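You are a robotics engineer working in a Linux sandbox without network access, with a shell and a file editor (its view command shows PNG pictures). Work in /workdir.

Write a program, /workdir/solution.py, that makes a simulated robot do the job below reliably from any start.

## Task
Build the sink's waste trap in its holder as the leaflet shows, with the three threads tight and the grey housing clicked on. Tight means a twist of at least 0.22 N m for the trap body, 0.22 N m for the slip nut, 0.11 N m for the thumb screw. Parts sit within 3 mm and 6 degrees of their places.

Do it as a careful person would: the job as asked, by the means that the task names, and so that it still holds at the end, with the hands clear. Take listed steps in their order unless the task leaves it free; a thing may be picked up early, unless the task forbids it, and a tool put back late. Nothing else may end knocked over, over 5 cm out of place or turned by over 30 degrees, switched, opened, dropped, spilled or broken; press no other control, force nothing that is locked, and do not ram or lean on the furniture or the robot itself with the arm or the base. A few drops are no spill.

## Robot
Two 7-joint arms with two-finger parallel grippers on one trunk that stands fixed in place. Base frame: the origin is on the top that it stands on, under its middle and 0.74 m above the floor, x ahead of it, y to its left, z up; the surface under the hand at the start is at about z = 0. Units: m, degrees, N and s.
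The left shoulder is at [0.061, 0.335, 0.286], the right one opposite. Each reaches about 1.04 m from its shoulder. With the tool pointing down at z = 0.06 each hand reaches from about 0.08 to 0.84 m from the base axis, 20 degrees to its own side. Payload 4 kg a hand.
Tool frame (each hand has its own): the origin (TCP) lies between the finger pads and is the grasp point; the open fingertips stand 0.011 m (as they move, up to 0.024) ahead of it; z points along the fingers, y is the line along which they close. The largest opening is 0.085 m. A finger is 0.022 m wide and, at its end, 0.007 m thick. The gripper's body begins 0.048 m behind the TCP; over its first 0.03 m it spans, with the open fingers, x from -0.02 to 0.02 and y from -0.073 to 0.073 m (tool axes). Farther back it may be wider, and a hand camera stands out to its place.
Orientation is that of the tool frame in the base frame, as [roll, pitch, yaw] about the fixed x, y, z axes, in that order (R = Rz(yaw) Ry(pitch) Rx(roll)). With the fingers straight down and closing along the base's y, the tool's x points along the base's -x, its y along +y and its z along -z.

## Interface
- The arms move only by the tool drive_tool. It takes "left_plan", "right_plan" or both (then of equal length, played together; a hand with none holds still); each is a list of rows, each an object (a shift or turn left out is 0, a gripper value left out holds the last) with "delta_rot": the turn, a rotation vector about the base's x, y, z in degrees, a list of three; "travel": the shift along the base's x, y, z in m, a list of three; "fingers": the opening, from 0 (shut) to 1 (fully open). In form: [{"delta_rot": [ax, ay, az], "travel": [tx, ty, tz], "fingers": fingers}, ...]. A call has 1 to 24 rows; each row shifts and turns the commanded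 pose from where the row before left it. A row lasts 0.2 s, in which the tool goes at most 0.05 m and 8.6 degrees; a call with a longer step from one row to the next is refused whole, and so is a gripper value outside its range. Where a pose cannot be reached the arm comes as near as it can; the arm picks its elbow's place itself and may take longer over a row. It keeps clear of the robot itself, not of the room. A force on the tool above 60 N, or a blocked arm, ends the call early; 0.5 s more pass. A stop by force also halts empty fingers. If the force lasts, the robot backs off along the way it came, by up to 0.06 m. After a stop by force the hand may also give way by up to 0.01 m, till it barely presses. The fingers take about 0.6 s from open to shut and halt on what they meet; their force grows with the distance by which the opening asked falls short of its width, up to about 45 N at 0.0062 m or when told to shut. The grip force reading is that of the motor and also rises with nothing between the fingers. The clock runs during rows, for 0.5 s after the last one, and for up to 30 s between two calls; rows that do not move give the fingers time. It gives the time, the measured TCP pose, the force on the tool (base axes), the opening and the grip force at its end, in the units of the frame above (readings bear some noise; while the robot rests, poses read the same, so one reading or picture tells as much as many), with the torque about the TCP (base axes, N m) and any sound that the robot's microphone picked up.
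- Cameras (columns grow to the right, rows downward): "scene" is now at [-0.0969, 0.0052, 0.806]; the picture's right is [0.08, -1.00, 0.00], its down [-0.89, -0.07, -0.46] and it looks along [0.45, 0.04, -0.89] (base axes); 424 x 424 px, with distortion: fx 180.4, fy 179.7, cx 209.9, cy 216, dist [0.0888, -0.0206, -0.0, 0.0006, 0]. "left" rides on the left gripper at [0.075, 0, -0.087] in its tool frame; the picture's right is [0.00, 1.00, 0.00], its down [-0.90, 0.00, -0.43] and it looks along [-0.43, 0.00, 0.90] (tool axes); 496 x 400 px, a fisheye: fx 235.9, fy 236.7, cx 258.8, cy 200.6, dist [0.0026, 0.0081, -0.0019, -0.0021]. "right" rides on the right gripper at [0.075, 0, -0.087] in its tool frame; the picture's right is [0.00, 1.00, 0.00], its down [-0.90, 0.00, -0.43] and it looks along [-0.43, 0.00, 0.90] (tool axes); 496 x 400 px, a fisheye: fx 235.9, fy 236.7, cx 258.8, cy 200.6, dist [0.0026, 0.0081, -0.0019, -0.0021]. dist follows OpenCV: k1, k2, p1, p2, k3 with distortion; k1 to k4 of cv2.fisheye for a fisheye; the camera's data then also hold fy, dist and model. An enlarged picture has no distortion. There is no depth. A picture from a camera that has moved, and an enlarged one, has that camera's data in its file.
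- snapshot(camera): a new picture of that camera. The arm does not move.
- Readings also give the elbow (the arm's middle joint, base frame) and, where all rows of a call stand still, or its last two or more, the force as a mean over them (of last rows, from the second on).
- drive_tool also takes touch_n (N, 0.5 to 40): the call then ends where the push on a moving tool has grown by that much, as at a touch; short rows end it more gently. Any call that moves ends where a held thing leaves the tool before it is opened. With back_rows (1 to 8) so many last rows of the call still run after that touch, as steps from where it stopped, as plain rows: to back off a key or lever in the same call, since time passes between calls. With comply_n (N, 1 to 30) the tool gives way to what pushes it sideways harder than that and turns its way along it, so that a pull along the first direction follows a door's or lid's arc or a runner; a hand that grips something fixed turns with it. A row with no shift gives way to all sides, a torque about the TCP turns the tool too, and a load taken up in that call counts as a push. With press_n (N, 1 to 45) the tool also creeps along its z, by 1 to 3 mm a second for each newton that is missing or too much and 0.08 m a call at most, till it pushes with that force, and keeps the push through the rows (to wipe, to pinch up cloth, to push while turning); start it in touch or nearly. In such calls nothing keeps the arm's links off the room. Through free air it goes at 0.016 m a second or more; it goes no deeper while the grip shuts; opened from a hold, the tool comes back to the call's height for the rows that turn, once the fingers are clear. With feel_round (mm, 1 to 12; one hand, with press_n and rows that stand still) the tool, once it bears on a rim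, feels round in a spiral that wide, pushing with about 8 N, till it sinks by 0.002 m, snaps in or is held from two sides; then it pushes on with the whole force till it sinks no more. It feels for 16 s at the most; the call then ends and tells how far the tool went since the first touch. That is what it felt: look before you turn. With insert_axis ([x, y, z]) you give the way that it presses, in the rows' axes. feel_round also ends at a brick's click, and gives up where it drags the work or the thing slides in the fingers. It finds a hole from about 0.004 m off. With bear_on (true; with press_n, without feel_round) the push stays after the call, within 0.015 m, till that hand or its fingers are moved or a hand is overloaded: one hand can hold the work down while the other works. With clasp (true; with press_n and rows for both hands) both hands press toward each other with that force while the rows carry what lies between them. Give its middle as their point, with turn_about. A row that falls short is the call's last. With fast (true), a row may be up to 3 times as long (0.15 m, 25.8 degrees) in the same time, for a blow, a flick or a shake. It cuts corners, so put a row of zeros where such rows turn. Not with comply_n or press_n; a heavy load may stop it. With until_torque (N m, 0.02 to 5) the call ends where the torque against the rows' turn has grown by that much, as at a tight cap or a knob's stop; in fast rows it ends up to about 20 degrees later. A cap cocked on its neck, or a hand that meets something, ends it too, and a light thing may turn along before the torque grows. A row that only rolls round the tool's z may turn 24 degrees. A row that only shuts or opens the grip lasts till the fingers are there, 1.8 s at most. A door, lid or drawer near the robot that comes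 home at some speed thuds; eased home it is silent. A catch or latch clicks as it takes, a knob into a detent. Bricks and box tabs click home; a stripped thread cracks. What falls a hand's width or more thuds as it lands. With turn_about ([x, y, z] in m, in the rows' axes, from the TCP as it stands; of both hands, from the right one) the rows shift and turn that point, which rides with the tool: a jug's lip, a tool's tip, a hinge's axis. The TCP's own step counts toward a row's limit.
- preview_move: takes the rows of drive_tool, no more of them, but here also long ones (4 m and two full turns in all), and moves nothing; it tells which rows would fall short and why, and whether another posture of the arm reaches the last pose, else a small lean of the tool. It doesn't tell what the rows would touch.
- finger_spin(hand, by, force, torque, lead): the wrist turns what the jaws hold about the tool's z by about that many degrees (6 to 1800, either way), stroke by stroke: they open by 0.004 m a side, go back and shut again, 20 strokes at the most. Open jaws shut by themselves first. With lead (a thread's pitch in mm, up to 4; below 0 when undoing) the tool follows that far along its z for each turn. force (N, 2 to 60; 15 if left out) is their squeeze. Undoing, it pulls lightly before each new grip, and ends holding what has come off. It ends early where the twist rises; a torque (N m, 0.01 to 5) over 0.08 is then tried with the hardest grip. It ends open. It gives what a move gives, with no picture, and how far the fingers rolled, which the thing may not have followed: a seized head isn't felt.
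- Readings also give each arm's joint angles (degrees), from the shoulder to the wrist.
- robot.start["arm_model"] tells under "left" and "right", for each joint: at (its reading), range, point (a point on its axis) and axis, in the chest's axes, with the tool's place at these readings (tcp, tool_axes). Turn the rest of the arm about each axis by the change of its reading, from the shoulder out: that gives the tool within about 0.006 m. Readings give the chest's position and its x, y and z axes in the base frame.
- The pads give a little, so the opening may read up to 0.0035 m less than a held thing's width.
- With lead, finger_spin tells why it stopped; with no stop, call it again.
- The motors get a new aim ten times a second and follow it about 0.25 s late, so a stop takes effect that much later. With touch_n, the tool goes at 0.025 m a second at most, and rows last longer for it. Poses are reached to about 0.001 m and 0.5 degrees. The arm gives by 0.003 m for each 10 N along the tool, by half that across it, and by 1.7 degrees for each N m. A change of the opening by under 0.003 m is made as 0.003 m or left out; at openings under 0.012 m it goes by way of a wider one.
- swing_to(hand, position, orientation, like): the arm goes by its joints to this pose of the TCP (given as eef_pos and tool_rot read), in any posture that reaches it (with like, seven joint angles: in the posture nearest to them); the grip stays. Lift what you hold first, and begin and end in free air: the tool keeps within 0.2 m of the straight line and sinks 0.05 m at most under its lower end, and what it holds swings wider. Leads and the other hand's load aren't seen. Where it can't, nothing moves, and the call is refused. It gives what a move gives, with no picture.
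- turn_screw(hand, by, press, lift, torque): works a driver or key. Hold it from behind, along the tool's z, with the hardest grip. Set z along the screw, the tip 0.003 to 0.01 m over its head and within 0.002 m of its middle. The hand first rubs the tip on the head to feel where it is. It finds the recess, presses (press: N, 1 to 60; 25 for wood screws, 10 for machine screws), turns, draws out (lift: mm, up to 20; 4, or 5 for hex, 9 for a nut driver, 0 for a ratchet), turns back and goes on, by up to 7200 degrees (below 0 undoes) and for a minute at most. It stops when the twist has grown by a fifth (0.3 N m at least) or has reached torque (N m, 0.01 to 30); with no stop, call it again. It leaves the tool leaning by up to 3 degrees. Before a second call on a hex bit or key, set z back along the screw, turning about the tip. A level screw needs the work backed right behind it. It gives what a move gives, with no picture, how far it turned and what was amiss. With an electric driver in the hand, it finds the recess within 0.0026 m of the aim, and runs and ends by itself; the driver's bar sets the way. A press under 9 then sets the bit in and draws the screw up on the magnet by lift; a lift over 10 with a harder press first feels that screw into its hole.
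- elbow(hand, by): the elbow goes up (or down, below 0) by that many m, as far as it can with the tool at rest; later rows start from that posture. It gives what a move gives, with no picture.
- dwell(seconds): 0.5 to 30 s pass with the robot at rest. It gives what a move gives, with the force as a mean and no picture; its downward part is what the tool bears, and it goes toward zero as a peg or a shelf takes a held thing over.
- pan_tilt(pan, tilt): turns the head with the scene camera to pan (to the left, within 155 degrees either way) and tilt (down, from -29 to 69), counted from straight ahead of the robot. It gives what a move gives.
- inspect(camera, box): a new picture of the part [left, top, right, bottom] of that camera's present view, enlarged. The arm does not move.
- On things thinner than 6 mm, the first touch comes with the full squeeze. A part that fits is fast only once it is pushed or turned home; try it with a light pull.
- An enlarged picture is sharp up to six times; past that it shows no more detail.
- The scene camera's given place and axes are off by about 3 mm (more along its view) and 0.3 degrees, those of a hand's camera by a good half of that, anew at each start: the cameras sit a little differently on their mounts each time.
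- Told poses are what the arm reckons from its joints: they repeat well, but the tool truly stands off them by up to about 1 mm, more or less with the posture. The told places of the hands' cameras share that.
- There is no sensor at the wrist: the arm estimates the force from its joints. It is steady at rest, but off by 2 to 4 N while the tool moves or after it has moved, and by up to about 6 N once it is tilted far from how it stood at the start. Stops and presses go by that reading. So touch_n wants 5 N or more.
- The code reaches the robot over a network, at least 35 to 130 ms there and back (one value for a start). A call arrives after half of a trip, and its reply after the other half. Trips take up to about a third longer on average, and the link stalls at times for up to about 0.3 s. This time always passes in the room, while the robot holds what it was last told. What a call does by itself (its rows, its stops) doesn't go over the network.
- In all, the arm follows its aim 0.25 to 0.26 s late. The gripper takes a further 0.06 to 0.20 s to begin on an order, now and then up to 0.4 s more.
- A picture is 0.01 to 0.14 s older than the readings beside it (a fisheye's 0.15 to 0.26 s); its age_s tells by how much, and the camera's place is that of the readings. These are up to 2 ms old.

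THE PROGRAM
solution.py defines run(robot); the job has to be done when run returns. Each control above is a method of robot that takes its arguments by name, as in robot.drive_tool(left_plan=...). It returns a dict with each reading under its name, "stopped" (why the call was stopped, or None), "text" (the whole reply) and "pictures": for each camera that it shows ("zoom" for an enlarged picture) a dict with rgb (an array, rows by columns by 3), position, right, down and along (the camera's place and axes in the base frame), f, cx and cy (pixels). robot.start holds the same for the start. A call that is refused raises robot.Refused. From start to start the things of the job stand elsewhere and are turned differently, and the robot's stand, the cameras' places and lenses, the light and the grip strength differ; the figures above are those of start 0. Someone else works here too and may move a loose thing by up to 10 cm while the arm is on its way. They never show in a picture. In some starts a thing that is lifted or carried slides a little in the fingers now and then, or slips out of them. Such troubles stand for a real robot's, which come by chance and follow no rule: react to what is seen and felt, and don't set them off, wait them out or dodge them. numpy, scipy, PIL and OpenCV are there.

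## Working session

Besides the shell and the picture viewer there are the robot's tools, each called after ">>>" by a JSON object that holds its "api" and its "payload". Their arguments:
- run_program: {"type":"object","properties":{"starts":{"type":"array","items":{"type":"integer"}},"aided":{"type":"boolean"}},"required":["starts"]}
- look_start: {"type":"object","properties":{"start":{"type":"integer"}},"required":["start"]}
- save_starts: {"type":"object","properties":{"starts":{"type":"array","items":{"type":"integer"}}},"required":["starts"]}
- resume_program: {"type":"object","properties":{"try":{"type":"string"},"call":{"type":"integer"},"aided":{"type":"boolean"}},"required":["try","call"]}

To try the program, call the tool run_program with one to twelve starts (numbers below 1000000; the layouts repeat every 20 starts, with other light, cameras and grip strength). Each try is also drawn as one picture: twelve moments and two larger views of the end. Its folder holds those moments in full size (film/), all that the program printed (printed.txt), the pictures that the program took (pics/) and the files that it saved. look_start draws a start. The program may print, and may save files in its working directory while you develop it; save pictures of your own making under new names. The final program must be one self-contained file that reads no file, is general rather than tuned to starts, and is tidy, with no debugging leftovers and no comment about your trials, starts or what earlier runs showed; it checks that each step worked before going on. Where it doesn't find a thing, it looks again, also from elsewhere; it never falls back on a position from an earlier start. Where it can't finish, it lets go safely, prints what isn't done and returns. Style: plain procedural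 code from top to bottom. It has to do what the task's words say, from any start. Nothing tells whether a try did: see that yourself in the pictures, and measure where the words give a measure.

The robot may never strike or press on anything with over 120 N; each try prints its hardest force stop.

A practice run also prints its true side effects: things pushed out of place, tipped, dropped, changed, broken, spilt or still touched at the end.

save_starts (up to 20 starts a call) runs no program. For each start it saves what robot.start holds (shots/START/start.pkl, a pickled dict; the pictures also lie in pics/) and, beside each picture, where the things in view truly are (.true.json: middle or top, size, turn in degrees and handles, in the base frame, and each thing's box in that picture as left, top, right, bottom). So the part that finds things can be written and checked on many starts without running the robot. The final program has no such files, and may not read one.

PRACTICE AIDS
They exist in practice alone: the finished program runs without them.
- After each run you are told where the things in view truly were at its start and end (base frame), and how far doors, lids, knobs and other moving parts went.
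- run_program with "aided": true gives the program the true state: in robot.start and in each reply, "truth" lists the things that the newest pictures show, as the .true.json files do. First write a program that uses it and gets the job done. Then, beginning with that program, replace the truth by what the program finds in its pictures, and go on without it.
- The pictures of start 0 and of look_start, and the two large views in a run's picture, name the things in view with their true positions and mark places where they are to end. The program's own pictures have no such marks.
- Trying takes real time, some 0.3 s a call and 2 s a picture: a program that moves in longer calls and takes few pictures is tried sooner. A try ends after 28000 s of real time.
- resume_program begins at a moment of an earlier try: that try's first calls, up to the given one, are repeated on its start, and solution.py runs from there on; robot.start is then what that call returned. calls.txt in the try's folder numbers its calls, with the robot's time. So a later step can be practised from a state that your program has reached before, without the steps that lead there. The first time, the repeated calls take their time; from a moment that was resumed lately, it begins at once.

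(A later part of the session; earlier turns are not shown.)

```bash
cd /workdir/dev; cat p5.py
```

```text
# ---------------------------------------------------------------- finding things

CELL = 1.25 * MM
TALLEST = 0.15
LOOKOUTS = ((0.14, 0.55), (0.2, 0.02), (0.36, 0.28), (0.38, -0.12), (0.2, -0.3), (0.06, 0.17), (0.06, -0.17),
            (0.45, 0.55), (0.45, -0.45), (0.12, -0.58), (0.58, 0.1))


def top_view(views, low, high, cell=CELL):
    """Pictures from one place, redrawn as a camera there would see the table if it looked straight down."""
    eye = views[-1]['pose'][:3, 3]
    xs, ys = np.arange(high[0], low[0], -cell), np.arange(high[1], low[1], -cell)
    table = np.dstack([*np.meshgrid(xs, ys, indexing='ij'), np.zeros((len(xs), len(ys)))])
    total, weight = np.zeros(table.shape, np.float32), np.zeros(table.shape[:2], np.float32)
    for view in views:
        pixels = project(view, table).astype(np.float32)
        inset = np.minimum(pixels, np.array(view['rgb'].shape[1::-1]) - 1 - pixels).min(2)
        share = np.clip(inset, 0, 20) * (view['f'][0] / 500) ** 4
        total += cv2.remap(view['rgb'], pixels, None, cv2.INTER_CUBIC) * share[..., None]
        weight += share
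    return {'pose': frame(eye, np.c_[-Y, -X, -Z]), 'f': np.full(2, eye[2] / cell), 'model': None, 'dist': None,
            'middle': (high - eye[:2])[::-1] / cell, 'rgb': np.clip(total / (weight[..., None] + 1e-9), 0, 255),
            'shown': weight > 0, 'sharp': weight > 5, 'table': table, 'cell': cell, 'boxes': ()}


def tones(rgb):
    """Brightness, redness and yellowness, all as logarithms."""
    r, g, b = np.moveaxis(np.log(rgb + 6), -1, 0)
    return np.stack([(r + g + b) / 3, r - g, g - b], -1)


def against_table(view):
    """The view's tones less those of the bare table, which are fitted as a smooth surface."""
    tone = tones(cv2.GaussianBlur(view['rgb'], (0, 0), 0.8))
    coarse, shown = tone[::8, ::8], view['shown'][::8, ::8]
    x, y, _ = np.moveaxis(view['table'][::8, ::8], -1, 0)
    wood = shown & (coarse[..., 1] > 0.03) & (coarse[..., 2] > 0.12) & (x > 0) & (x < 0.42)
    table = usual = np.median(coarse[wood], 0)
    x, y = x - x[wood].mean(), y - y[wood].mean()
    terms = np.dstack([x ** 0, x, y, x * x, x * y, y * y]).reshape(-1, 6)
    for _ in range(4):
        miss = (coarse - table) / (0.3, 0.05, 0.08)
        weighted = terms.T * (np.exp(-(miss ** 2).sum(2)) * shown).ravel()
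        normal = weighted @ terms + np.diag([0, 1, 1, 3, 3, 3]) * 3
        table = usual + (terms @ np.linalg.solve(normal, weighted @ (coarse - usual).reshape(-1, 3))).reshape(coarse.shape)
    return tone - cv2.resize(table.astype(np.float32), tone.shape[1::-1])


def disc(view, radius):
    return cv2.getStructuringElement(cv2.MORPH_ELLIPSE, (2 * round(radius / view['cell']) + 1,) * 2)


def shadow_of(view, balls):
    """The part of a top view that these balls cover."""
    cover = np.zeros(view['shown'].shape, np.uint8)
    balls = balls[view['pose'][2, 3] - balls[:, 2] > 2.5 * balls[:, 3]]
    for ball, pixel in zip(balls, project(view, balls[:, :3])):
        radius = ball[3] / MM * pixels_per_mm(view, ball[:3]) * 1.15
        cv2.circle(cover, pixel.round().astype(int).tolist(), int(radius) + 1, 1, -1)
    return cover.astype(bool)


def post_balls(posts):
    return np.vstack([np.zeros((0, 4))] + [rod((x, y, bottom), (x, y, top), radius) for x, y, radius, bottom, top in posts])


def read_table(view):
    """Adds to a top view where it shows the robot, and where anything else than the bare table."""
    view['tones'] = against_table(view)
    bright, red, yellow = np.moveaxis(view['tones'], -1, 0)
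    hue = np.hypot(red / 0.085, (yellow - 0.15 * np.minimum(bright, 0)) / 0.13)
    view['oddness'] = np.max([hue, bright / -0.7, bright / 0.45], 0) * view['shown']
    things = view['oddness'] > 1
    view['things'] = things.astype(np.float32)
    robot = [body_balls(hand) for hand in HANDS] + [post_balls(fixed_posts()[fixed_posts()[:, 4] < 0.35])]
    view['robot'] = shadow_of(view, np.vstack(robot))
    view['shore'] = cv2.distanceTransform((things | ~view['shown']).astype(np.uint8), cv2.DIST_L2, 3)
    return view


def likeness(view, shade):
    """For each pixel, how near its colour is to this shade."""
    if shade not in view:
        middle, spread = np.array(SHADES[shade], np.float32)
        near = np.exp(-0.5 * (((view['tones'] - middle) / spread) ** 2).sum(2))
        view[shade] = cv2.dilate(near * view.get('shown', True), np.ones((2, 2)))
    return view[shade]


def skin_points(view, name, pose):
    """Points spread evenly over what the view shows of the part's main solid."""
    corners, eye = SOLIDS[name][0]['corners'], view['pose'][:3, 3]
    points, areas = [], []
    for a, b in zip(corners, np.roll(corners, -1, 0)):
        out = unit(np.array([b[1] - a[1], a[0] - b[0]]))
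        for radius, height in line_points(a, b, 0.012)[0] + 0.3 * MM * out:
            ring = ring_points(radius, height, 16)[0]
            normals = (unit(ring * [1, 1, 0]) * out[0] + out[1] * Z) @ pose[:3, :3].T
            facing = (normals * unit(eye - apply(pose, ring))).sum(1) * (normals[:, 2] > -0.1)
            points.append(ring)
            areas.append(np.maximum(facing, 0) * (1.3 + normals[:, 2]) * radius * min(norm(b - a), 0.012))
    points, areas = np.vstack(points), np.concatenate(areas)
    areas = np.cumsum(areas * unhidden(apply(pose, points), eye, [(name, pose)], ()))
    return points[np.searchsorted(areas, (np.arange(32) + 0.5) / 32 * areas[-1])]


def attitudes(name):
    """The poses in which a part may rest over the origin: as it is laid out, or else any way."""
    handled = name in job['handled']
    if name in RINGS:
        leaning = [on_table(name, turn(about_z(yaw)[:, 1], tilt), 0)
                   for tilt, yaws in ((22, range(0, 360, 45)), (55, range(0, 360, 30)), (88, range(0, 180, 15))) for yaw in yaws]
        return [frame(RAIL * Z)] + [frame(), *leaning] * handled
    standing = [frame(axes=about_z(yaw)) for yaw in YAWS.get(name, [0])]
    if name in FOOTPRINTS or not (handled or name in ('body', 'screw')):
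        return standing
    lying = [on_table(name, about_y(slant) @ about_z(roll), 0) for roll in ((79, -79) if name == 'body' else (0,))
             for slant in SLANTS.get(name, (90,))[:1 + handled]]
    lying = [frame(axes=about_z(yaw)) @ pose for yaw in range(0, 360, 15) for pose in lying]
    inverted = [pose @ on_table(name, about_y(180), 0) for pose in standing if name not in END_MARKS]
    return lying + handled * (inverted + standing * (name != 'screw'))


def resting_freedoms(name, pose):
    if abs(pose[2, 2]) > (0.7 if name in RINGS else 0.9):
        return slides(X, Y) + (tilts(Z) if name in YAWS else [])
    return slides(X, Y) + (tilts(Z, pose[:3, 2]) if name == 'body' else tilts(Z))


def colour_match(view, name, pose, shifts):
    pixels = project(view, apply(pose, skin_points(view, name, pose)) + shifts[:, None])
    colour = sample(likeness(view, COLOURS[name]), pixels).mean(1)
    if name == 'holder':
        pixels = project(view, apply(pose, ring_points(0.039, 0.012, 24)[0]) + shifts[:, None])
        colour *= np.minimum(3 * sample(likeness(view, 'brown'), pixels).mean(1), 1)
    return colour


def outline(view, name, pose):
    """The convex outline of the part in a view, in pixels."""
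    return cv2.convexHull(project(view, rim_points(name, pose)).astype(np.float32))[:, 0]


def share_around(view, mask, name, pose, shifts):
    """How much of the picture just around the part lies in a mask."""
    corners, middle = outline(view, name, pose), middle_of(name, pose)
    ends = np.roll(corners, -1, 0)
    lengths = np.cumsum(np.linalg.norm(ends - corners, axis=1))
    marks = (np.arange(24) + 0.5) / 24 * lengths[-1]
    k = np.searchsorted(lengths, marks)
    along = unit(ends - corners)[k]
    halo = ends[k] - along * (lengths[k] - marks)[:, None]
    halo += np.c_[along[:, 1], -along[:, 0]] * 6 * pixels_per_mm(view, middle * [1, 1, 0])
    moves = project(view, middle + shifts) - project(view, middle)
    return sample(mask, halo + moves[:, None]).mean(1)


def match(view, name, pose, shifts, blur):
    """How well colour, edges and surroundings fit the part at each of these shifts."""
    crowded = share_around(view, view['things'], name, pose, shifts)
    scores = np.sqrt(colour_match(view, name, pose, shifts)) * (1 - 0.7 * crowded)
    best = np.argsort(-scores)[:400]
    edges = np.zeros(len(shifts))
    edges[best] = edge_match(view, name, pose, shifts[best], blur, spacing=4 * MM)
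    return scores * edges


def judged(view, name, pose):
    """A pose near this one that matches the top view best, as (score, name, pose)."""
    pose = refine([view], name, pose, resting_freedoms(name, pose), slack=3.0)[1]
    if name == 'holder':
        pose = frame(pose[:3, 3], about_z(wrap(heading(pose[:3, 0]), 60)))
    return match(view, name, pose, np.zeros((1, 3)), 1.0)[0] / USUAL_MATCH[name], name, pose


def covered(view, margin):
    """The part of a top view that the known things cover."""
    cover = np.zeros(view['shown'].shape, np.uint8)
    for name, pose in job['poses'].items():
        if name in FOOTPRINTS:
            cover |= shadow_of(view, post_balls(part_posts(name, pose)))
        else:
            cv2.fillConvexPoly(cover, outline(view, name, pose).round().astype(np.int32), 1)
    return cv2.dilate(cover, disc(view, margin)).astype(bool)


def sightings(view, name, anywhere=False):
    """The places where the top view may show the part, as (score, name, pose); anywhere, also on other things."""
    size = 2 * round(radius_of(name) / view['cell']) + 1
    known = covered(view, 3 * MM) & (not anywhere)
    share = cv2.blur(likeness(view, COLOURS[name]) * ~known, (size, size))
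    hidden = cv2.erode(view['robot'].astype(np.uint8), disc(view, 0.025)) | known | ~view['sharp']
    likely = (share > LEAST_SHARE.get(name, 0.17)) & (view['shore'] * view['cell'] < 0.04) & (hidden == 0)
    step = 2 if name == 'screw' else 3
    spots = view['table'][::step, ::step].reshape(-1, 3)
    pixels = project(view, spots + min(height_of(name) / 2, 0.028) * Z)
    spots = spots[(sample(likely.astype(np.float32), pixels) > 0.5) & in_picture(view, pixels) & (spots[:, 0] < 0.68)]
    taken = [(*place[:2], 0.015) for doubted, place in job['doubts'] if doubted == name]
    for x, y, radius in taken + list(job['bystanders'][:, :3]) * (name in job['last_seen']):
        spots = spots[np.hypot(spots[:, 0] - x, spots[:, 1] - y) > radius]
    patches = np.unique((spots / 0.2).round(), axis=0, return_inverse=True)[1].ravel()
    rough = []
    for patch in np.unique(patches):
        middle = spots[patches == patch].mean(0)
        for attitude in attitudes(name):
            pose, shifts = shifted(attitude, middle), spots[patches == patch] - middle
            scores = match(view, name, pose, shifts, 1.7)
            rough += [(scores[k], shifted(pose, shifts[k])) for k in np.argsort(-scores)[:40:3]]
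    chosen = []
    for _, pose in sorted(rough, key=first, reverse=True):
        if len(chosen) < 6 and all(norm((pose - p)[:3] * [0.02, 0.02, 0.02, 1]) > 0.012 for p in chosen):
            chosen.append(pose)
    return [judged(view, name, pose) for pose in chosen]


def identify(view):
    """Looks in a top view for everything whose place is not known; the surest finds come first."""
    for least, later in ((0.8, ['tube', 'screw']), (0.56, ['tube', 'screw']), (0.56, [])):
        found = [option for name in missing() if name not in later for option in sightings(view, name)]
        for score, name, pose in sorted(found, key=first, reverse=True):
            if score > least and name in missing() and thing_of_its_own(view, name, pose, score):
                job['poses'][name] = pose
                job['unproven'].add(name)


def thing_of_its_own(view, name, pose, score):
    """Whether a find is more than a known thing seen again; a sure one may stand in front of another."""
    known = np.vstack([fixed_posts(), *[part_posts(*thing) for thing in job['poses'].items()]])
    in_front = score > 0.7 and gap_to_posts(part_balls(name, pose), known) > 0
    return share_under(view, covered(view, MM), name, pose) < (0.65 if in_front else 0.4)


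def share_under(view, mask, name, pose):
    return sample(mask.astype(np.float32), project(view, apply(pose, skin_points(view, name, pose)))).mean()


def missing():
    return [name for name in USUAL_MATCH if name not in job['poses'] and name not in held_names()]


def rail_posts():
    """The thin rest of the rings, which lies along the line through them."""
    places = [job['poses'][name][:3, 3] for name in RINGS if name in job['poses'] and name not in job['handled']]
    if len(places) == 3:
        along = unit(places[2] - places[0])
        line = np.linspace(places[0] - 0.027 * along, places[2] + 0.027 * along, 22)
        job['rail'] = np.array([(x, y, 0.011, 0, RAIL) for x, y, _ in line])
    return job['rail']


def printed_sheets(view):
    """Where a top view shows the leaflets on their stands, by their print, and all that lies behind them."""
    def box(depth, width):
        return np.ones((int(depth / view['cell']) | 1, int(width / view['cell']) | 1), np.uint8)

    ink = cv2.morphologyEx(view['tones'][..., 0], cv2.MORPH_BLACKHAT, box(0, 0.016)) > 0.12
    ink = cv2.morphologyEx((ink & ~view['known']).astype(np.uint8), cv2.MORPH_OPEN, box(4 * MM, 0))
    text = cv2.morphologyEx(ink * (view['table'][..., 0] > 0.38), cv2.MORPH_CLOSE, box(0.02, 0.15))
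    sheets = cv2.dilate(cv2.morphologyEx(text, cv2.MORPH_OPEN, box(0.11, 0.24)), box(0.012, 0.03))
    return np.maximum.accumulate(sheets[::-1], 0)[::-1]


def strange_things(view):
    """Where a top view shows any thing; where one that is neither known nor a mere shadow; and how large that is."""
    view['known'] = view.get('known', view['robot']) | covered(view, 6 * MM) | shadow_of(view, post_balls(rail_posts()))
    view['sheets'] = printed_sheets(view)
    things = np.maximum(cv2.morphologyEx(view['things'], cv2.MORPH_OPEN, disc(view, 2.5 * MM)), view['sheets'])
    things = cv2.morphologyEx(things, cv2.MORPH_CLOSE, disc(view, 6 * MM)).astype(np.uint8)
    _, holes, sizes, _ = cv2.connectedComponentsWithStats(1 - things)
    things |= (sizes[:, cv2.CC_STAT_AREA] * view['cell'] ** 2 < 0.004)[holes]
    patches = ndimage.label(cv2.morphologyEx(things * ~view['known'], cv2.MORPH_OPEN, disc(view, 5 * MM)))[0]
    plain = cv2.erode((view['oddness'] > 1.45).astype(np.uint8), disc(view, 2.5 * MM))
    sizes = np.sqrt(np.bincount(patches.ravel())[patches]) * view['cell']
    real = np.isin(patches, np.setdiff1d(patches[plain > 0], 0)) & (sizes > 0.014)
    return things, real.astype(np.uint8), sizes


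def wall_posts(back):
    """The sill and the window behind the table."""
    return np.array([(back + depth, y, 0.1, 0, top) for depth, top in ((0.1, 0.18), (0.2, 1.0))
                     for y in np.arange(-0.9, 0.91, 0.06)])


def greatest_heights(view, things, feet):
    """How tall a thing on each of these spots can be, if it is to stay within what the view shows of things."""
    room = (cv2.dilate(things, disc(view, 4 * MM)) | ~view['shown']).astype(np.float32)
    heights = np.arange(0.006, 0.28, 0.006)
    filled = sample(room, project(view, feet[:, None] + heights[:, None] * Z)) > 0.5
    return 0.006 + 0.006 * np.cumprod(filled, axis=1).sum(1)


def clutter_in(view):
    """Whatever else is on the table, as posts that are as tall as the picture allows.

    A large sheet is a leaflet on its stand, which slopes away from its near edge up to the wall.
    """
    things, strange, sizes = strange_things(view)
    large = cv2.morphologyEx(strange * (likeness(view, 'blue') < 0.1), cv2.MORPH_OPEN, disc(view, 0.05))
    leaflet = cv2.dilate(large | view['sheets'], disc(view, 0.025)) > 0
    x = view['table'][..., 0]
    near_edge = np.maximum.accumulate(np.where(strange | view['sheets'], -1, x)[::-1], 0)[::-1]
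    tallest = np.where(leaflet, 0.008 + 1.75 * (x - near_edge), np.minimum(3 * sizes, TALLEST))
    inland = cv2.distanceTransform(strange, cv2.DIST_L2, 3) * view['cell']
    back = x[view['sheets'] > 0].min(initial=0.53) + 0.19
    posts = [wall_posts(back)]
    for step, zone in ((7, inland < 0.04), (28, inland > 0.03)):
        cells = (strange * zone * (x > 0) * (x < back + 0.02))[::step, ::step] > 0
        feet = view['table'][::step, ::step][cells]
        tops = np.minimum(greatest_heights(view, things, feet), tallest[::step, ::step][cells])
        size = np.full(len(feet), 0.75 * step * view['cell'])
        posts.append(np.c_[feet[:, :2], size, 0 * size, tops])
    return np.vstack(posts)


def held_names():
    return [grip['name'] for grip in job['load'].values()]


def recheck(view):
    """Forgets the loose things that a top view shows to have left their places."""
    for name, pose in list(job['poses'].items()):
        if name != 'holder' and not in_trap(name):
            del job['poses'][name]
            hidden = share_under(view, covered(view, MM) | view['robot'] | ~view['sharp'], name, pose) > 0.3
            if hidden or judged(view, name, pose)[0] > 0.5:
                job['poses'][name] = pose
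            else:
                job['last_seen'][name] = pose[:3, 3]


def survey():
    """Looks the whole table over with the head camera."""
    for hand in HANDS:
        park(hand)
    act('pan_tilt', pan=0, tilt=63)
    wide = snapshot('scene')
    job['head_axes'] = wide['told'][:3, :3]
    tiles = [enlarge('scene', [(x + a, y + b, 0) for a in (-0.21, 0.21) for b in (-0.2, 0.2)], wide)
             for x in (0.1, 0.48) for y in (-0.46, -0.1, 0.26, 0.6)]
    view = job['overview'] = read_table(top_view([wide, *tiles], np.array([-0.15, -0.85]), np.array([0.85, 0.9])))
    recheck(view)
    identify(view)
    job['clutter'] = clutter_in(view)
    return view


def visit(hands, tools):
    """Takes an empty hand to the first of these tool poses that has room; gives that hand, or None."""
    for tool in tools:
        for hand in hands:
            room, joints = posture(hand, [tool], tool_balls(hand), obstacles(), joints_of(hand))
            if room > 0.01 and hand not in job['load']:
                travel(hand, joints, tool)
                return hand
    return None


def look_from_above(spot, heights, back=0.0):
    """Takes a hand's camera over a spot of the table, or that far back from it; gives that hand, or None."""
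    tools = [frame([*spot[:2], height] - downward(yaw) @ (CAMERA_MOUNT - back * X), downward(yaw))
             for height in heights for yaw in (0, 45, -45, 90, -90, 135, -135, 180)]
    return visit(sorted(HANDS, key=lambda h: norm((shoulder(h) - spot)[:2])), tools)


def look_down(spot):
    """Looks at a piece of the table with a hand camera, for what the head cannot see; gives the view, if any."""
    spot = np.array([*spot[:2], 0])
    hand = look_from_above(spot, (0.42,))
    if not hand:
        return None
    views = [snapshot(hand), enlarge(hand, [spot + (a, b, 0) for a in (-0.2, 0.2) for b in (-0.2, 0.2)])]
    view = read_table(top_view(views, spot[:2] - 0.33, spot[:2] + 0.33))
    view['sharp'] &= np.abs(view['table'] - spot).max(2) < 0.23
    identify(view)
    job['clutter'] = clutter_in(job['overview'])
    return view


def trim_clutter(spot):
    """Looks from above at the things around a spot, which may be smaller than they seemed from the head."""
    view = look_down(spot)
    near = np.abs(job['clutter'][:, :2] - spot[:2]).max(1) < 0.15
    if view and near.any():
        tops = greatest_heights(view, strange_things(view)[0], job['clutter'][near, :3] * [1, 1, 0])
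        job['clutter'][near, 4] = np.minimum(job['clutter'][near, 4], tops)
```

```bash
cd /workdir/dev; cat p6.py
```

```text
# ---------------------------------------------------------------- looking closely

# The share of a thing's edges that a close-up must show for it to count as seen.
LEAST_FIT = {'holder': 0.6, 'block': 0.4, 'cup': 0.5, 'seal': 0.62, 'tube': 0.52, 'body': 0.42, 'pipe': 0.56,
             'washer': 0.65, 'nut': 0.5, 'housing': 0.6, 'gasket': 0.62, 'strainer': 0.62, 'screw': 0.48}
CLOSE_HEIGHTS = (0.24, 0.3, 0.38, 0.45)


def good_fit(name, quality):
    return quality > LEAST_FIT[name] - 0.015 * job['setbacks']


def close_up(hand, *things, margin=8 * MM):
    """An enlarged picture of these (name, pose) things from a hand camera."""
    balls = np.vstack([part_balls(name, pose) for name, pose in things])
    view = enlarge(hand, (balls[:, None, :3] + around(0, 5 * MM + margin)).reshape(-1, 3))
    view['tones'] = tones(cv2.GaussianBlur(view['rgb'], (0, 0), 1.0)) - job['lens'][hand]['table']
    view['boxes'] = finger_boxes(hand)
    return view


def close_up_from_aside(hand, *things, margin):
    """The same picture from a hand's width to one side, if there is room; the hand then comes back."""
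    here = tool_of(hand)
    for side in (0.06, -0.06):
        aside = shifted(here, side * here[:3, 1] + 0.01 * Z)
        room, _ = posture(hand, [here, aside], tool_balls(hand), obstacles(), joints_of(hand))
        if room > 8 * MM and not move(hand, aside, 0.015, rest=3):
            view = close_up(hand, *things, margin=margin)
            move(hand, here, 0.015, rest=3)
            return [view]
    return []


def neighbours(name, pose):
    """The other things that may hide some of a part."""
    held = [(grip['name'], tool_of(hand) @ grip['held']) for hand, grip in job['load'].items()]
    return [(n, p) for n, p in [*job['poses'].items(), *held]
            if n not in (name, 'holder') and norm((middle_of(n, p) - middle_of(name, pose))[:2]) < 0.09]


def best_fit(views, name, starts, shifts, freedoms, others=(), possible=lambda pose: True):
    """Searches from these poses over these shifts and refines; gives the share that matched and the pose."""
    def refined(start, slack):
        quality, pose = refine(views, name, start, freedoms(name, start), others, slack)
        return quality if possible(pose) and has_colour(views[0], name, pose, others) else 0.0, pose

    rough = sorted((best_shift(views, name, start, shifts, others) for start in starts), key=first)
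    best = max((refined(pose, slack) for _, pose in rough[-4 - len(starts) // 5:] for slack in (1.5, 0.6)), key=first)
    for change in np.vstack([step * np.array(freedoms(name, best[1])) for step in (2, -2)]):
        best = max(best, refined(nudged(best[1], change, middle_of(name, best[1])), 0.8), key=first)
    return best


def all_freedoms(name, pose):
    return slides(X, Y, Z) + tilts(*pose[:3, :2 + (name in YAWS)].T)


def buried(name, pose, others):
    """Whether a part in this pose would lie in the table or in other things."""
    corners = SOLIDS[name][0]['corners']
    profile = np.vstack([line_points(a, b, 3 * MM)[0] for a, b in zip(corners, np.roll(corners, -1, 0))])
    points = apply(pose, np.vstack([ring_points(radius, height, 16)[0] for radius, height in profile]))
    inside = within_things(points, [*others, ('holder', job['poses']['holder'])]).mean()
    return points[:, 2].min() < -2.5 * MM or inside > (0.2 if name in RINGS else 0.07)


def in_plain_sight(view, name, pose, others):
    return len(visible_edges(view, name, pose, others)[0]) > 0.5 * len(visible_edges(view, name, pose)[0])


def has_colour(view, name, pose, others=()):
    """Whether a ring shows its colour at this pose; the other parts shine too much for such a test."""
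    if name not in RINGS:
        return True
    points = apply(pose, skin_points(view, name, pose))
    points = points[unhidden(points, view['pose'][:3, 3], others, view['boxes'])]
    return len(points) > 3 and sample(likeness(view, COLOURS[name]), project(view, points)).mean() > 0.08


def stands_out(view, name, pose):
    """Whether a part shows its colour within its outline and not around it."""
    mask, here = likeness(view, COLOURS[name]), np.zeros((1, 3))
    return colour_match(view, name, pose, here)[0] - share_around(view, mask, name, pose, here)[0] > 0.42


def marks_match(view, name, pose):
    """How plainly the view shows the marks of a lying tube's upper end."""
    points, ways = map(np.vstack, zip(*[line_points(a, b, MM) for a, b in END_MARKS[name]]))
    products = gradients(view, 0.3 * pixels_per_mm(view, pose[:3, 3]))
    strength = np.array([edge_strength(products, *edge_normals(view, pose, points + slip * MM * Z, ways))
                         for slip in np.arange(-2, 2.1, 0.5)])
    return (strength / (strength + 5)).mean(1).max()


def right_way_round(view, name, pose):
    if name not in END_MARKS or attitude_of(pose) != 90:
        return pose
    twin = nudged(pose, np.r_[0, 0, 0, 180 * Z], middle_of(name, pose))
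    return max(pose, twin, key=lambda option: marks_match(view, name, option))


def accept(view, name, quality, pose, expected):
    """Takes a fit as the thing's place if it is good enough; if not, the place where it was expected is in doubt."""
    if name == 'screw' and stands_out(view, name, pose):
        # The screw mirrors the table, so its edges may be faint.
        quality += 0.15
    if not good_fit(name, quality):
        job['doubts'].append((name, expected))
        raise Setback(f'the {name} is not where it was seen')
    job['poses'][name] = pose
    job['unproven'].discard(name)
    return pose


def look_at(hand, name):
    """Measures a loose thing from near by; if it is not where it was, its place is forgotten."""
    pose = job['poses'].pop(name)
    middle = job['last_seen'][name] = middle_of(name, pose)
    spins = (-20, -10, 0, 10, 20) if name in YAWS or attitude_of(pose) == 90 else (0,)
    starts = [nudged(pose, np.r_[0, 0, 0, spin * Z], middle) for spin in spins]
    view = close_up(hand, (name, pose), margin=0.016)
    fit = best_fit([view], name, starts, lattice(X, Y, 0.014, 1.4 * MM), resting_freedoms, neighbours(name, pose))
    return accept(view, name, *fit, middle)


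def fallen_fit(views, name, spot, floors, others):
    """The pose of a part that rests on one of these floors near a spot, or leans on something there."""
    def possible(pose):
        return not buried(name, pose, others) and any(in_plain_sight(view, name, pose, others) for view in views)

    def fit(starts, shifts):
        return best_fit(views, name, starts, shifts, all_freedoms, others, possible)

    best = fit([shifted(attitude, [*spot[:2], floor]) for attitude in attitudes(name) for floor in floors],
               lattice(X, Y, 0.026, 1.4 * MM))
    for _ in range(3):
        if name in job['handled'] and best[0] < LEAST_FIT[name] + 0.15:
            changes = job['chance'].normal([0, 0, 3 * MM, 0, 0, 0], [0, 0, 6 * MM, 9, 9, 9], (30, 6))
            starts = [nudged(best[1], change, middle_of(name, best[1])) for change in changes]
            best = max(best, fit(starts, lattice(X, Y, 8 * MM, MM)), key=first)
    return best


def study(name, floors=(0,)):
    """Looks from two sides at a thing that was only seen from afar, to tell whether it is that and how it lies."""
    pose, views = job['poses'][name], []
    middle = middle_of(name, pose)
    with suppress(Setback):
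        for back in (0, 0.08):
            hand = look_from_above(middle, np.array(CLOSE_HEIGHTS) + floors[0], back)
            views += [close_up(hand, (name, pose), margin=0.028)] if hand else []
    del job['poses'][name]
    if views:
        quality, pose = fallen_fit(views, name, middle, floors, neighbours(name, pose))
        with suppress(Setback):
            accept(views[0], name, quality, right_way_round(views[0], name, pose), middle)


def follow_up(name, view):
    """Studies what a top view shows of a missing thing: the find in it, or else its best faint likenesses."""
    if name == 'holder':
        return
    if name in job['poses']:
        study(name)
    if view and name in missing():
        for score, _, pose in sorted(sightings(view, name, anywhere=True), key=first, reverse=True)[:2]:
            if score > 0.3 and name in missing():
                job['poses'][name] = pose
                study(name)


def search(name):
    """Looks for a thing where it was last seen, with the head, among what was taken for others, then elsewhere."""
    if name in job['last_seen']:
        follow_up(name, look_down(job['last_seen'][name]))
    if name in missing():
        follow_up(name, survey())
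    if name not in RINGS:
        study_trap(name)
    for spot in LOOKOUTS[:2]:
        if name in missing():
            follow_up(name, look_down(spot))
    for suspect in sorted(job['unproven'] - {'holder', *RINGS}):
        if name in missing() and name not in RINGS and suspect in job['poses']:
            place = middle_of(suspect, job['poses'][suspect])
            study(suspect)
            if suspect in missing():
                follow_up(name, look_down(place))
    for spot in LOOKOUTS[2:]:
        if name in missing():
            follow_up(name, look_down(spot))


def left_at_trap(name):
    return name in STEPS and name in job['last_seen'] and near_axis(job['last_seen'][name], 0.06)


def study_trap(name):
    """Looks whether a part that was lost at the trap lies on it askew."""
    if name in missing() and left_at_trap(name):
        meets = step_of(name)['meets']
        job['poses'][name] = on_axis(meets)
        study(name, meets - np.array([0, 0.01, 0.02]))


def look_where_left(name):
    """Looks whether a lost part is on the trap or in the block, if it was last seen there."""
    place = job['last_seen'][name]
    if left_at_trap(name):
        with suppress(Setback):
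            look_in_trap(stand_over_trap(name), name)
        if name in RINGS:
            study_trap(name)
    elif name == 'screw' and 'block' in job['poses'] and norm((place - job['poses']['block'][:3, 3])[:2]) < 0.04:
        hand = look_from_above(place, CLOSE_HEIGHTS)
        if hand:
            job['poses'][name] = frame(job['poses']['block'][:3, 3] + SCREW_IN_BLOCK * Z)
            look_at(hand, name)


def locate(name):
    if name not in missing():
        return
    if name in job['last_seen']:
        with suppress(Setback):
            look_where_left(name)
    if name in missing():
        search(name)
    if name in missing():
        job['doubts'].clear()
        job['handled'].add(name)
        raise Setback(f'the {name} is nowhere to be seen')
    job['clutter'] = clutter_in(job['overview'])


def fit_held(view, grip):
    """Measures how a part sits in the fingers, where it may have slid or turned."""
    name, tool = grip['name'], tool_of(grip['hand'])
    pose, (x, y, z) = tool @ grip['held'], tool[:3, :3].T
    freedoms = all_freedoms(name, pose)
    shifts, turns = lattice(x, z, 0.014, 1.2 * MM), [tip * y for tip in (0, -7, 7, -15, 15, -25, 25)]
    if name in RINGS:
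        shifts = lattice(x, y, 3 * MM, 0.75 * MM)
        turns = [droop * x + tip * y for droop in range(-32, 33, 8) for tip in (-10, 0, 10)]
    elif name == 'screw' and angle_between(pose[:3, 3] - view['pose'][:3, 3], -pose[:3, 2]) < 20:
        # Seen end-on, the small head tells neither its tilt nor its distance.
        freedoms, shifts, turns = slides(X, Y), lattice(X, Y, 8 * MM, 1.2 * MM), turns[:1]
    pads = apply(tool, (tip_reach(grip['width']) - (2 if name in RINGS else 8) * MM) * Z)
    starts = [nudged(pose, np.r_[0, 0, 0, twist], pads) for twist in turns]
    near = max((refine([view], name, pose, freedoms, (), slack) for slack in (1.5, 0.6)), key=first)
    far = best_fit([view], name, starts, shifts, lambda *_: freedoms)
    quality, pose = far if far[0] > near[0] + 0.03 else near
    if not good_fit(name, quality + 0.04):
        raise Setback(f'the {name} cannot be made out in the fingers')
    grip['held'] = inverse(tool) @ pose
    return pose


def solve_mount(seen):
    """The camera's offset on its mount and the holder's place that agree best with these views of it."""
    rows, values = [np.eye(8)[:6] / np.array([2.5 * MM] * 3 + [0.005] * 3)[:, None]], [np.zeros(6)]
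    for told, point in seen:
        axes, ray = told[:3, :3], unit(told[:3, :3] @ point)
        weight = (np.eye(3) - 0.75 * np.outer(ray, ray)) / (0.2 * MM)
        rows.append(weight @ np.c_[axes, axes @ np.cross(np.eye(3), point).T, -X, -Y])
        values.append(weight @ (height_of('holder') * Z - apply(told, point)))
    best = np.linalg.lstsq(np.vstack(rows), np.concatenate(values), rcond=None)[0]
    return frame(best[:3], turn(np.degrees(best[3:6]))), best[6:]


def calibrate(hand):
    """Finds how a hand's camera really sits, by looking at the holder from several sides."""
    holder, seen = job['poses']['holder'], []
    for yaw, height in ((-120, 0.17), (-120, 0.08), (0, 0.08), (0, 0.17), (120, 0.17), (120, 0.08)):
        tools = [frame(holder[:3, 3] + (height + lift) * Z, downward(yaw + spin))
                 for lift in (0, 0.04) for spin in (0, 30, -30)]
        if visit([hand], tools):
            view = close_up(hand, ('holder', frame(holder[:3, 3])), margin=0)
            starts = [holder @ frame(axes=about_z(spin)) for spin in (-6, 0, 6)]
            quality, pose = best_fit([view], 'holder', starts, lattice(X, Y, 0.014, 1.4 * MM),
                                     lambda *_: slides(X, Y, Z) + tilts(Z), neighbours('holder', holder))
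            if good_fit('holder', quality):
                seen.append((view['told'], apply(inverse(view['pose']) @ pose, height_of('holder') * Z)))
                holder = frame(pose[:3, 3] * [1, 1, 0], pose[:3, :3])
    if len(seen) < 3:
        raise Setback('the holder cannot be made out from near by')
    job['mount'][hand], place = solve_mount(seen)
    return frame([*place, 0], holder[:3, :3])


def get_bearings():
    """Finds everything, then measures the holder with both hands and corrects the head's view by it."""
    locate('holder')
    for spot in LOOKOUTS[:2]:
        if missing():
            look_down(spot)
    holders = [calibrate(hand) for hand in HANDS]
    shift = np.mean(holders, 0)[:3, 3] - job['poses']['holder'][:3, 3]
    eye = job['overview']['pose']
    for name, pose in job['poses'].items():
        if judged(job['overview'], name, pose)[0] > 0.56:
            job['poses'][name] = shifted(pose, shift)
    job['poses']['holder'] = frame(np.mean(holders, 0)[:3, 3], about_z(wrap(heading(holders[0][:3, 0]), 60)))
    job['mount']['scene'] = frame(shift @ job['head_axes'])
    job['overview'].update(pose=shifted(eye, shift), table=job['overview']['table'] + shift)
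    job['clutter'] = job['bystanders'] = clutter_in(job['overview'])


# ---------------------------------------------------------------- taking and putting down

def creep(hand, pose, touch=8, step=5 * MM):
    """Goes slowly to a pose; gives how far short of it a touch stopped the hand."""
    stopped = move(hand, pose, step, touch_n=touch)
    if hand in job['load'] and not holding(hand):
        raise Setback(f"the {job['load'][hand]['name']} has slipped out")
    return norm(pose[:3, 3] - tool_of(hand)[:3, 3]) if stopped else 0.0


def holding(hand):
    width = job['load'][hand]['width']
    return max(width - 5 * MM, 1.5 * MM) < width_of(hand) < width + 6 * MM


def reach_in(hand, tool):
    """Brings open fingers down around a part."""
    if creep(hand, backed(tool, 5 * MM), touch=10):
        raise Setback('something is in the way of the fingers')
    settle(hand, backed(tool, 4 * MM), 0.5 * MM)
    if creep(hand, tool, touch=7, step=2 * MM) > 2.5 * MM:
        raise Setback('something is under the fingertips')


def squeeze(grip):
    set_fingers(grip['hand'], max(grip['width'] - 0.01, 0))


def prepare_fingers(hand, width):
    """Sets the empty fingers, after rising clear of whatever lies between or beside them."""
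    if gap_to_posts(placed(tool_of(hand), gripper_balls(width)), obstacles()) < 5 * MM:
        creep(hand, backed(tool_of(hand), 0.06), touch=15)
    set_fingers(hand, width)


def approach(grip):
    """Takes the open hand to a part, measures the part, and gives the tool's pose for the grip."""
    hand, name = grip['hand'], grip['name']
    planned = job['poses'][name] @ inverse(grip['held'])
    prepare_fingers(hand, opening_for(grip['width']))
    travel(hand, grip['joints'], backed(planned))
    pose = look_in_trap(hand, name) if in_trap(name) and job['poses'][name][2, 2] > 0.99 else look_at(hand, name)
    if attitude_of(pose) == 90:
        return pose @ inverse(grip['held'])
    options = [tool for tool, _ in grips_on(name, pose, heading(-planned[2, [2, 0]]))]
    return min(options, key=lambda tool: norm(tool[:3, :3] - planned[:3, :3]))


def pick_up(grip):
    hand, name = grip['hand'], grip['name']
    tool = approach(grip)
    job['handled'].add(name)
    reach_in(hand, tool)
    squeeze(grip)
    tool, pose = tool_of(hand), job['poses'].pop(name)
    if name in RINGS and attitude_of(pose) == 0:
        # The pinch levels the ring and draws it up against the outer finger.
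        middle = apply(tool, tip_reach(grip['width']) * Z + (width_of(hand) / 2 - radius_of(name) - 0.3 * MM) * Y)
        pose = frame([*middle[:2], max(wall_point(name, pose, tool[:3, :3])[2], middle[2] - 2 * MM)])
    job['load'][hand] = dict(grip, held=inverse(tool) @ pose)
    if not holding(hand):
        raise Setback(f'the fingers did not get hold of the {name}')
    lift_clear(hand)
    if not holding(hand):
        raise Setback(f'the {name} has slipped out')


def lift_clear(hand):
    """Lifts a held part out of whatever it may be in, and goes on along the way that the hand came."""
    grip = job['load'][hand]
    balls = part_balls(grip['name'], tool_of(hand) @ grip['held'])
    posts = obstacles()[len(fixed_posts()):]
    below = np.hypot(*(posts[:, :2] - balls[:, :2].mean(0)).T) < posts[:, 2] + 0.005
    rise = max(posts[below, 4].max(initial=0) + 6 * MM - (balls[:, 2] - balls[:, 3]).min(), 0)
    away = backed(tool_of(hand), max(0.02, 0.06 - rise))
    if move(hand, shifted(tool_of(hand), rise * Z), 0.008) or move(hand, shifted(away, rise * Z), 0.012, rest=2):
        raise Setback(f"the {grip['name']} could not be lifted")


def let_go(hand, rise=APPROACH):
    """Opens the fingers and backs off; the part is taken to stay where it was held."""
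    grip = job['load'].pop(hand)
    pose = job['poses'][grip['name']] = tool_of(hand) @ grip['held']
    job['last_seen'][grip['name']] = pose[:3, 3]
    set_fingers(hand, opening_for(grip['width']))
    move(hand, backed(tool_of(hand), rise), 0.012, rest=3)


def stood_upright(pose, place):
    return frame(place, aligning(pose[:3, 2], Z) @ pose[:3, :3])


def laid_down(name, pose, axis, middle):
    return on_table(name, aligning(pose[:3, 2], axis) @ pose[:3, :3], middle * [1, 1, 0])


def put_down(hand):
    """Puts a held part on a free spot of the table, or the screw in its block."""
    grip = job['load'][hand]
    name = grip['name']
    if name == 'screw':
        locate('block')
    room, target, joints = plan_put_down(grip, tool_of(hand)[:3, 3] * [1, 1, 0])
    if room < 1.5 * MM:
        raise Setback(f'there is no room to put the {name} down')
    in_block = name == 'screw' and attitude_of(target) == 0
    travel(hand, joints, shifted(target, (0.05 if in_block else 0.04) * Z) @ inverse(grip['held']))
    if in_block:
        target = frame(look_at(hand, 'block')[:3, 3] + SCREW_IN_BLOCK * Z, target[:3, :3])
    pose = fit_held(close_up(hand, (name, tool_of(hand) @ grip['held']), margin=0.014), grip)
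    if attitude_of(target) == 0:
        target = stood_upright(pose, target[:3, 3])
    else:
        target = laid_down(name, pose, target[:3, 2], middle_of(name, target))
    tool = target @ inverse(grip['held'])
    settle(hand, shifted(tool, (0.02 if in_block else 0.012) * Z), step=0.008)
    short = creep(hand, shifted(tool, -3 * MM * Z), touch=6, step=2 * MM)
    if in_block and short > 8 * MM:
        feel_for_hole(hand)
        short = creep(hand, shifted(tool_of(hand), (tool[2, 3] - tool_of(hand)[2, 3] - 3 * MM) * Z), 6, 2 * MM)
    if short > (13 if attitude_of(target) else 8) * MM:
        raise Setback(f'something is in the way under the {name}')
    let_go(hand)
    pose = job['poses'][name]
    if attitude_of(target) == 0:
        job['poses'][name] = stood_upright(pose, [*pose[:2, 3], target[2, 3]])
    else:
        axis = -Z if attitude_of(target) == 180 else pose[:3, 2] * [1, 1, 0]
        job['poses'][name] = laid_down(name, pose, axis, middle_of(name, pose))
    if attitude_of(target) == 90:
        study(name)
    else:
        look_at(hand, name)


def feel_for_hole(hand):
    drive(hand, [{}] * 3, press_n=8, feel_round=4, insert_axis=[0, 0, -1])


def regrip(name):
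    """Takes a part and puts it down in a better way; if it is boxed in, a neighbour is moved instead."""
    place = job['poses'][name][:3, 3]
    loose = {name, *(n for n in ORDER if n in job['poses'] and n not in RINGS and not in_trap(n))}
    for distance, candidate in sorted((norm(job['poses'][n][:3, 3] - place), n) for n in loose):
        grip = plan_regrip(candidate, obstacles(candidate)) if distance < 0.15 else None
        if grip:
            pick_up(grip)
            return put_down(grip['hand'])
    study(name)
    trim_clutter(place)
    raise Setback(f'no hand can get at the {name}')


def fetch(name):
    """Gets a part into a hand, upright and held from above; gives the grip."""
    for _ in range(5):
        for hand, grip in list(job['load'].items()):
            if grip['name'] == name and lean_of(grip['held']) < 28:
                return grip
            put_down(hand)
        locate(name)
        grips = direct_grips(name, job['poses'][name], obstacles(name, *(job['built'] if in_trap(name) else ())))
        if grips:
            pick_up(grips[0])
        else:
            regrip(name)
    raise Setback(f'the {name} could not be taken from above')


def withdraw():
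    """After a setback, takes the hands out of the work; a part that is still held stays in its hand."""
    for hand in sorted(HANDS, key=lambda h: h == job['steadying']):
        tool = tool_of(hand)
        try:
            if hand in job['load'] and not holding(hand):
                grip = job['load'].pop(hand)
                job['last_seen'][grip['name']] = (tool @ grip['held'])[:3, 3]
            if hand in job['load']:
                if gap_to_posts(placed(tool, tool_balls(hand)), obstacles()) < 0.01 or tool[2, 3] < 0.1:
                    lift_clear(hand)
            elif hand == job['steadying']:
                release_housing()
            elif tool[2, 3] < 0.3:
                set_fingers(hand, min(width_of(hand) + 0.008 * (job['now'][hand + '_gripper_force'] > 5), 0.085))
                creep(hand, backed(tool, 0.06), touch=15)
        except Setback as trouble:
            print(f'While backing off: {trouble}.')
```

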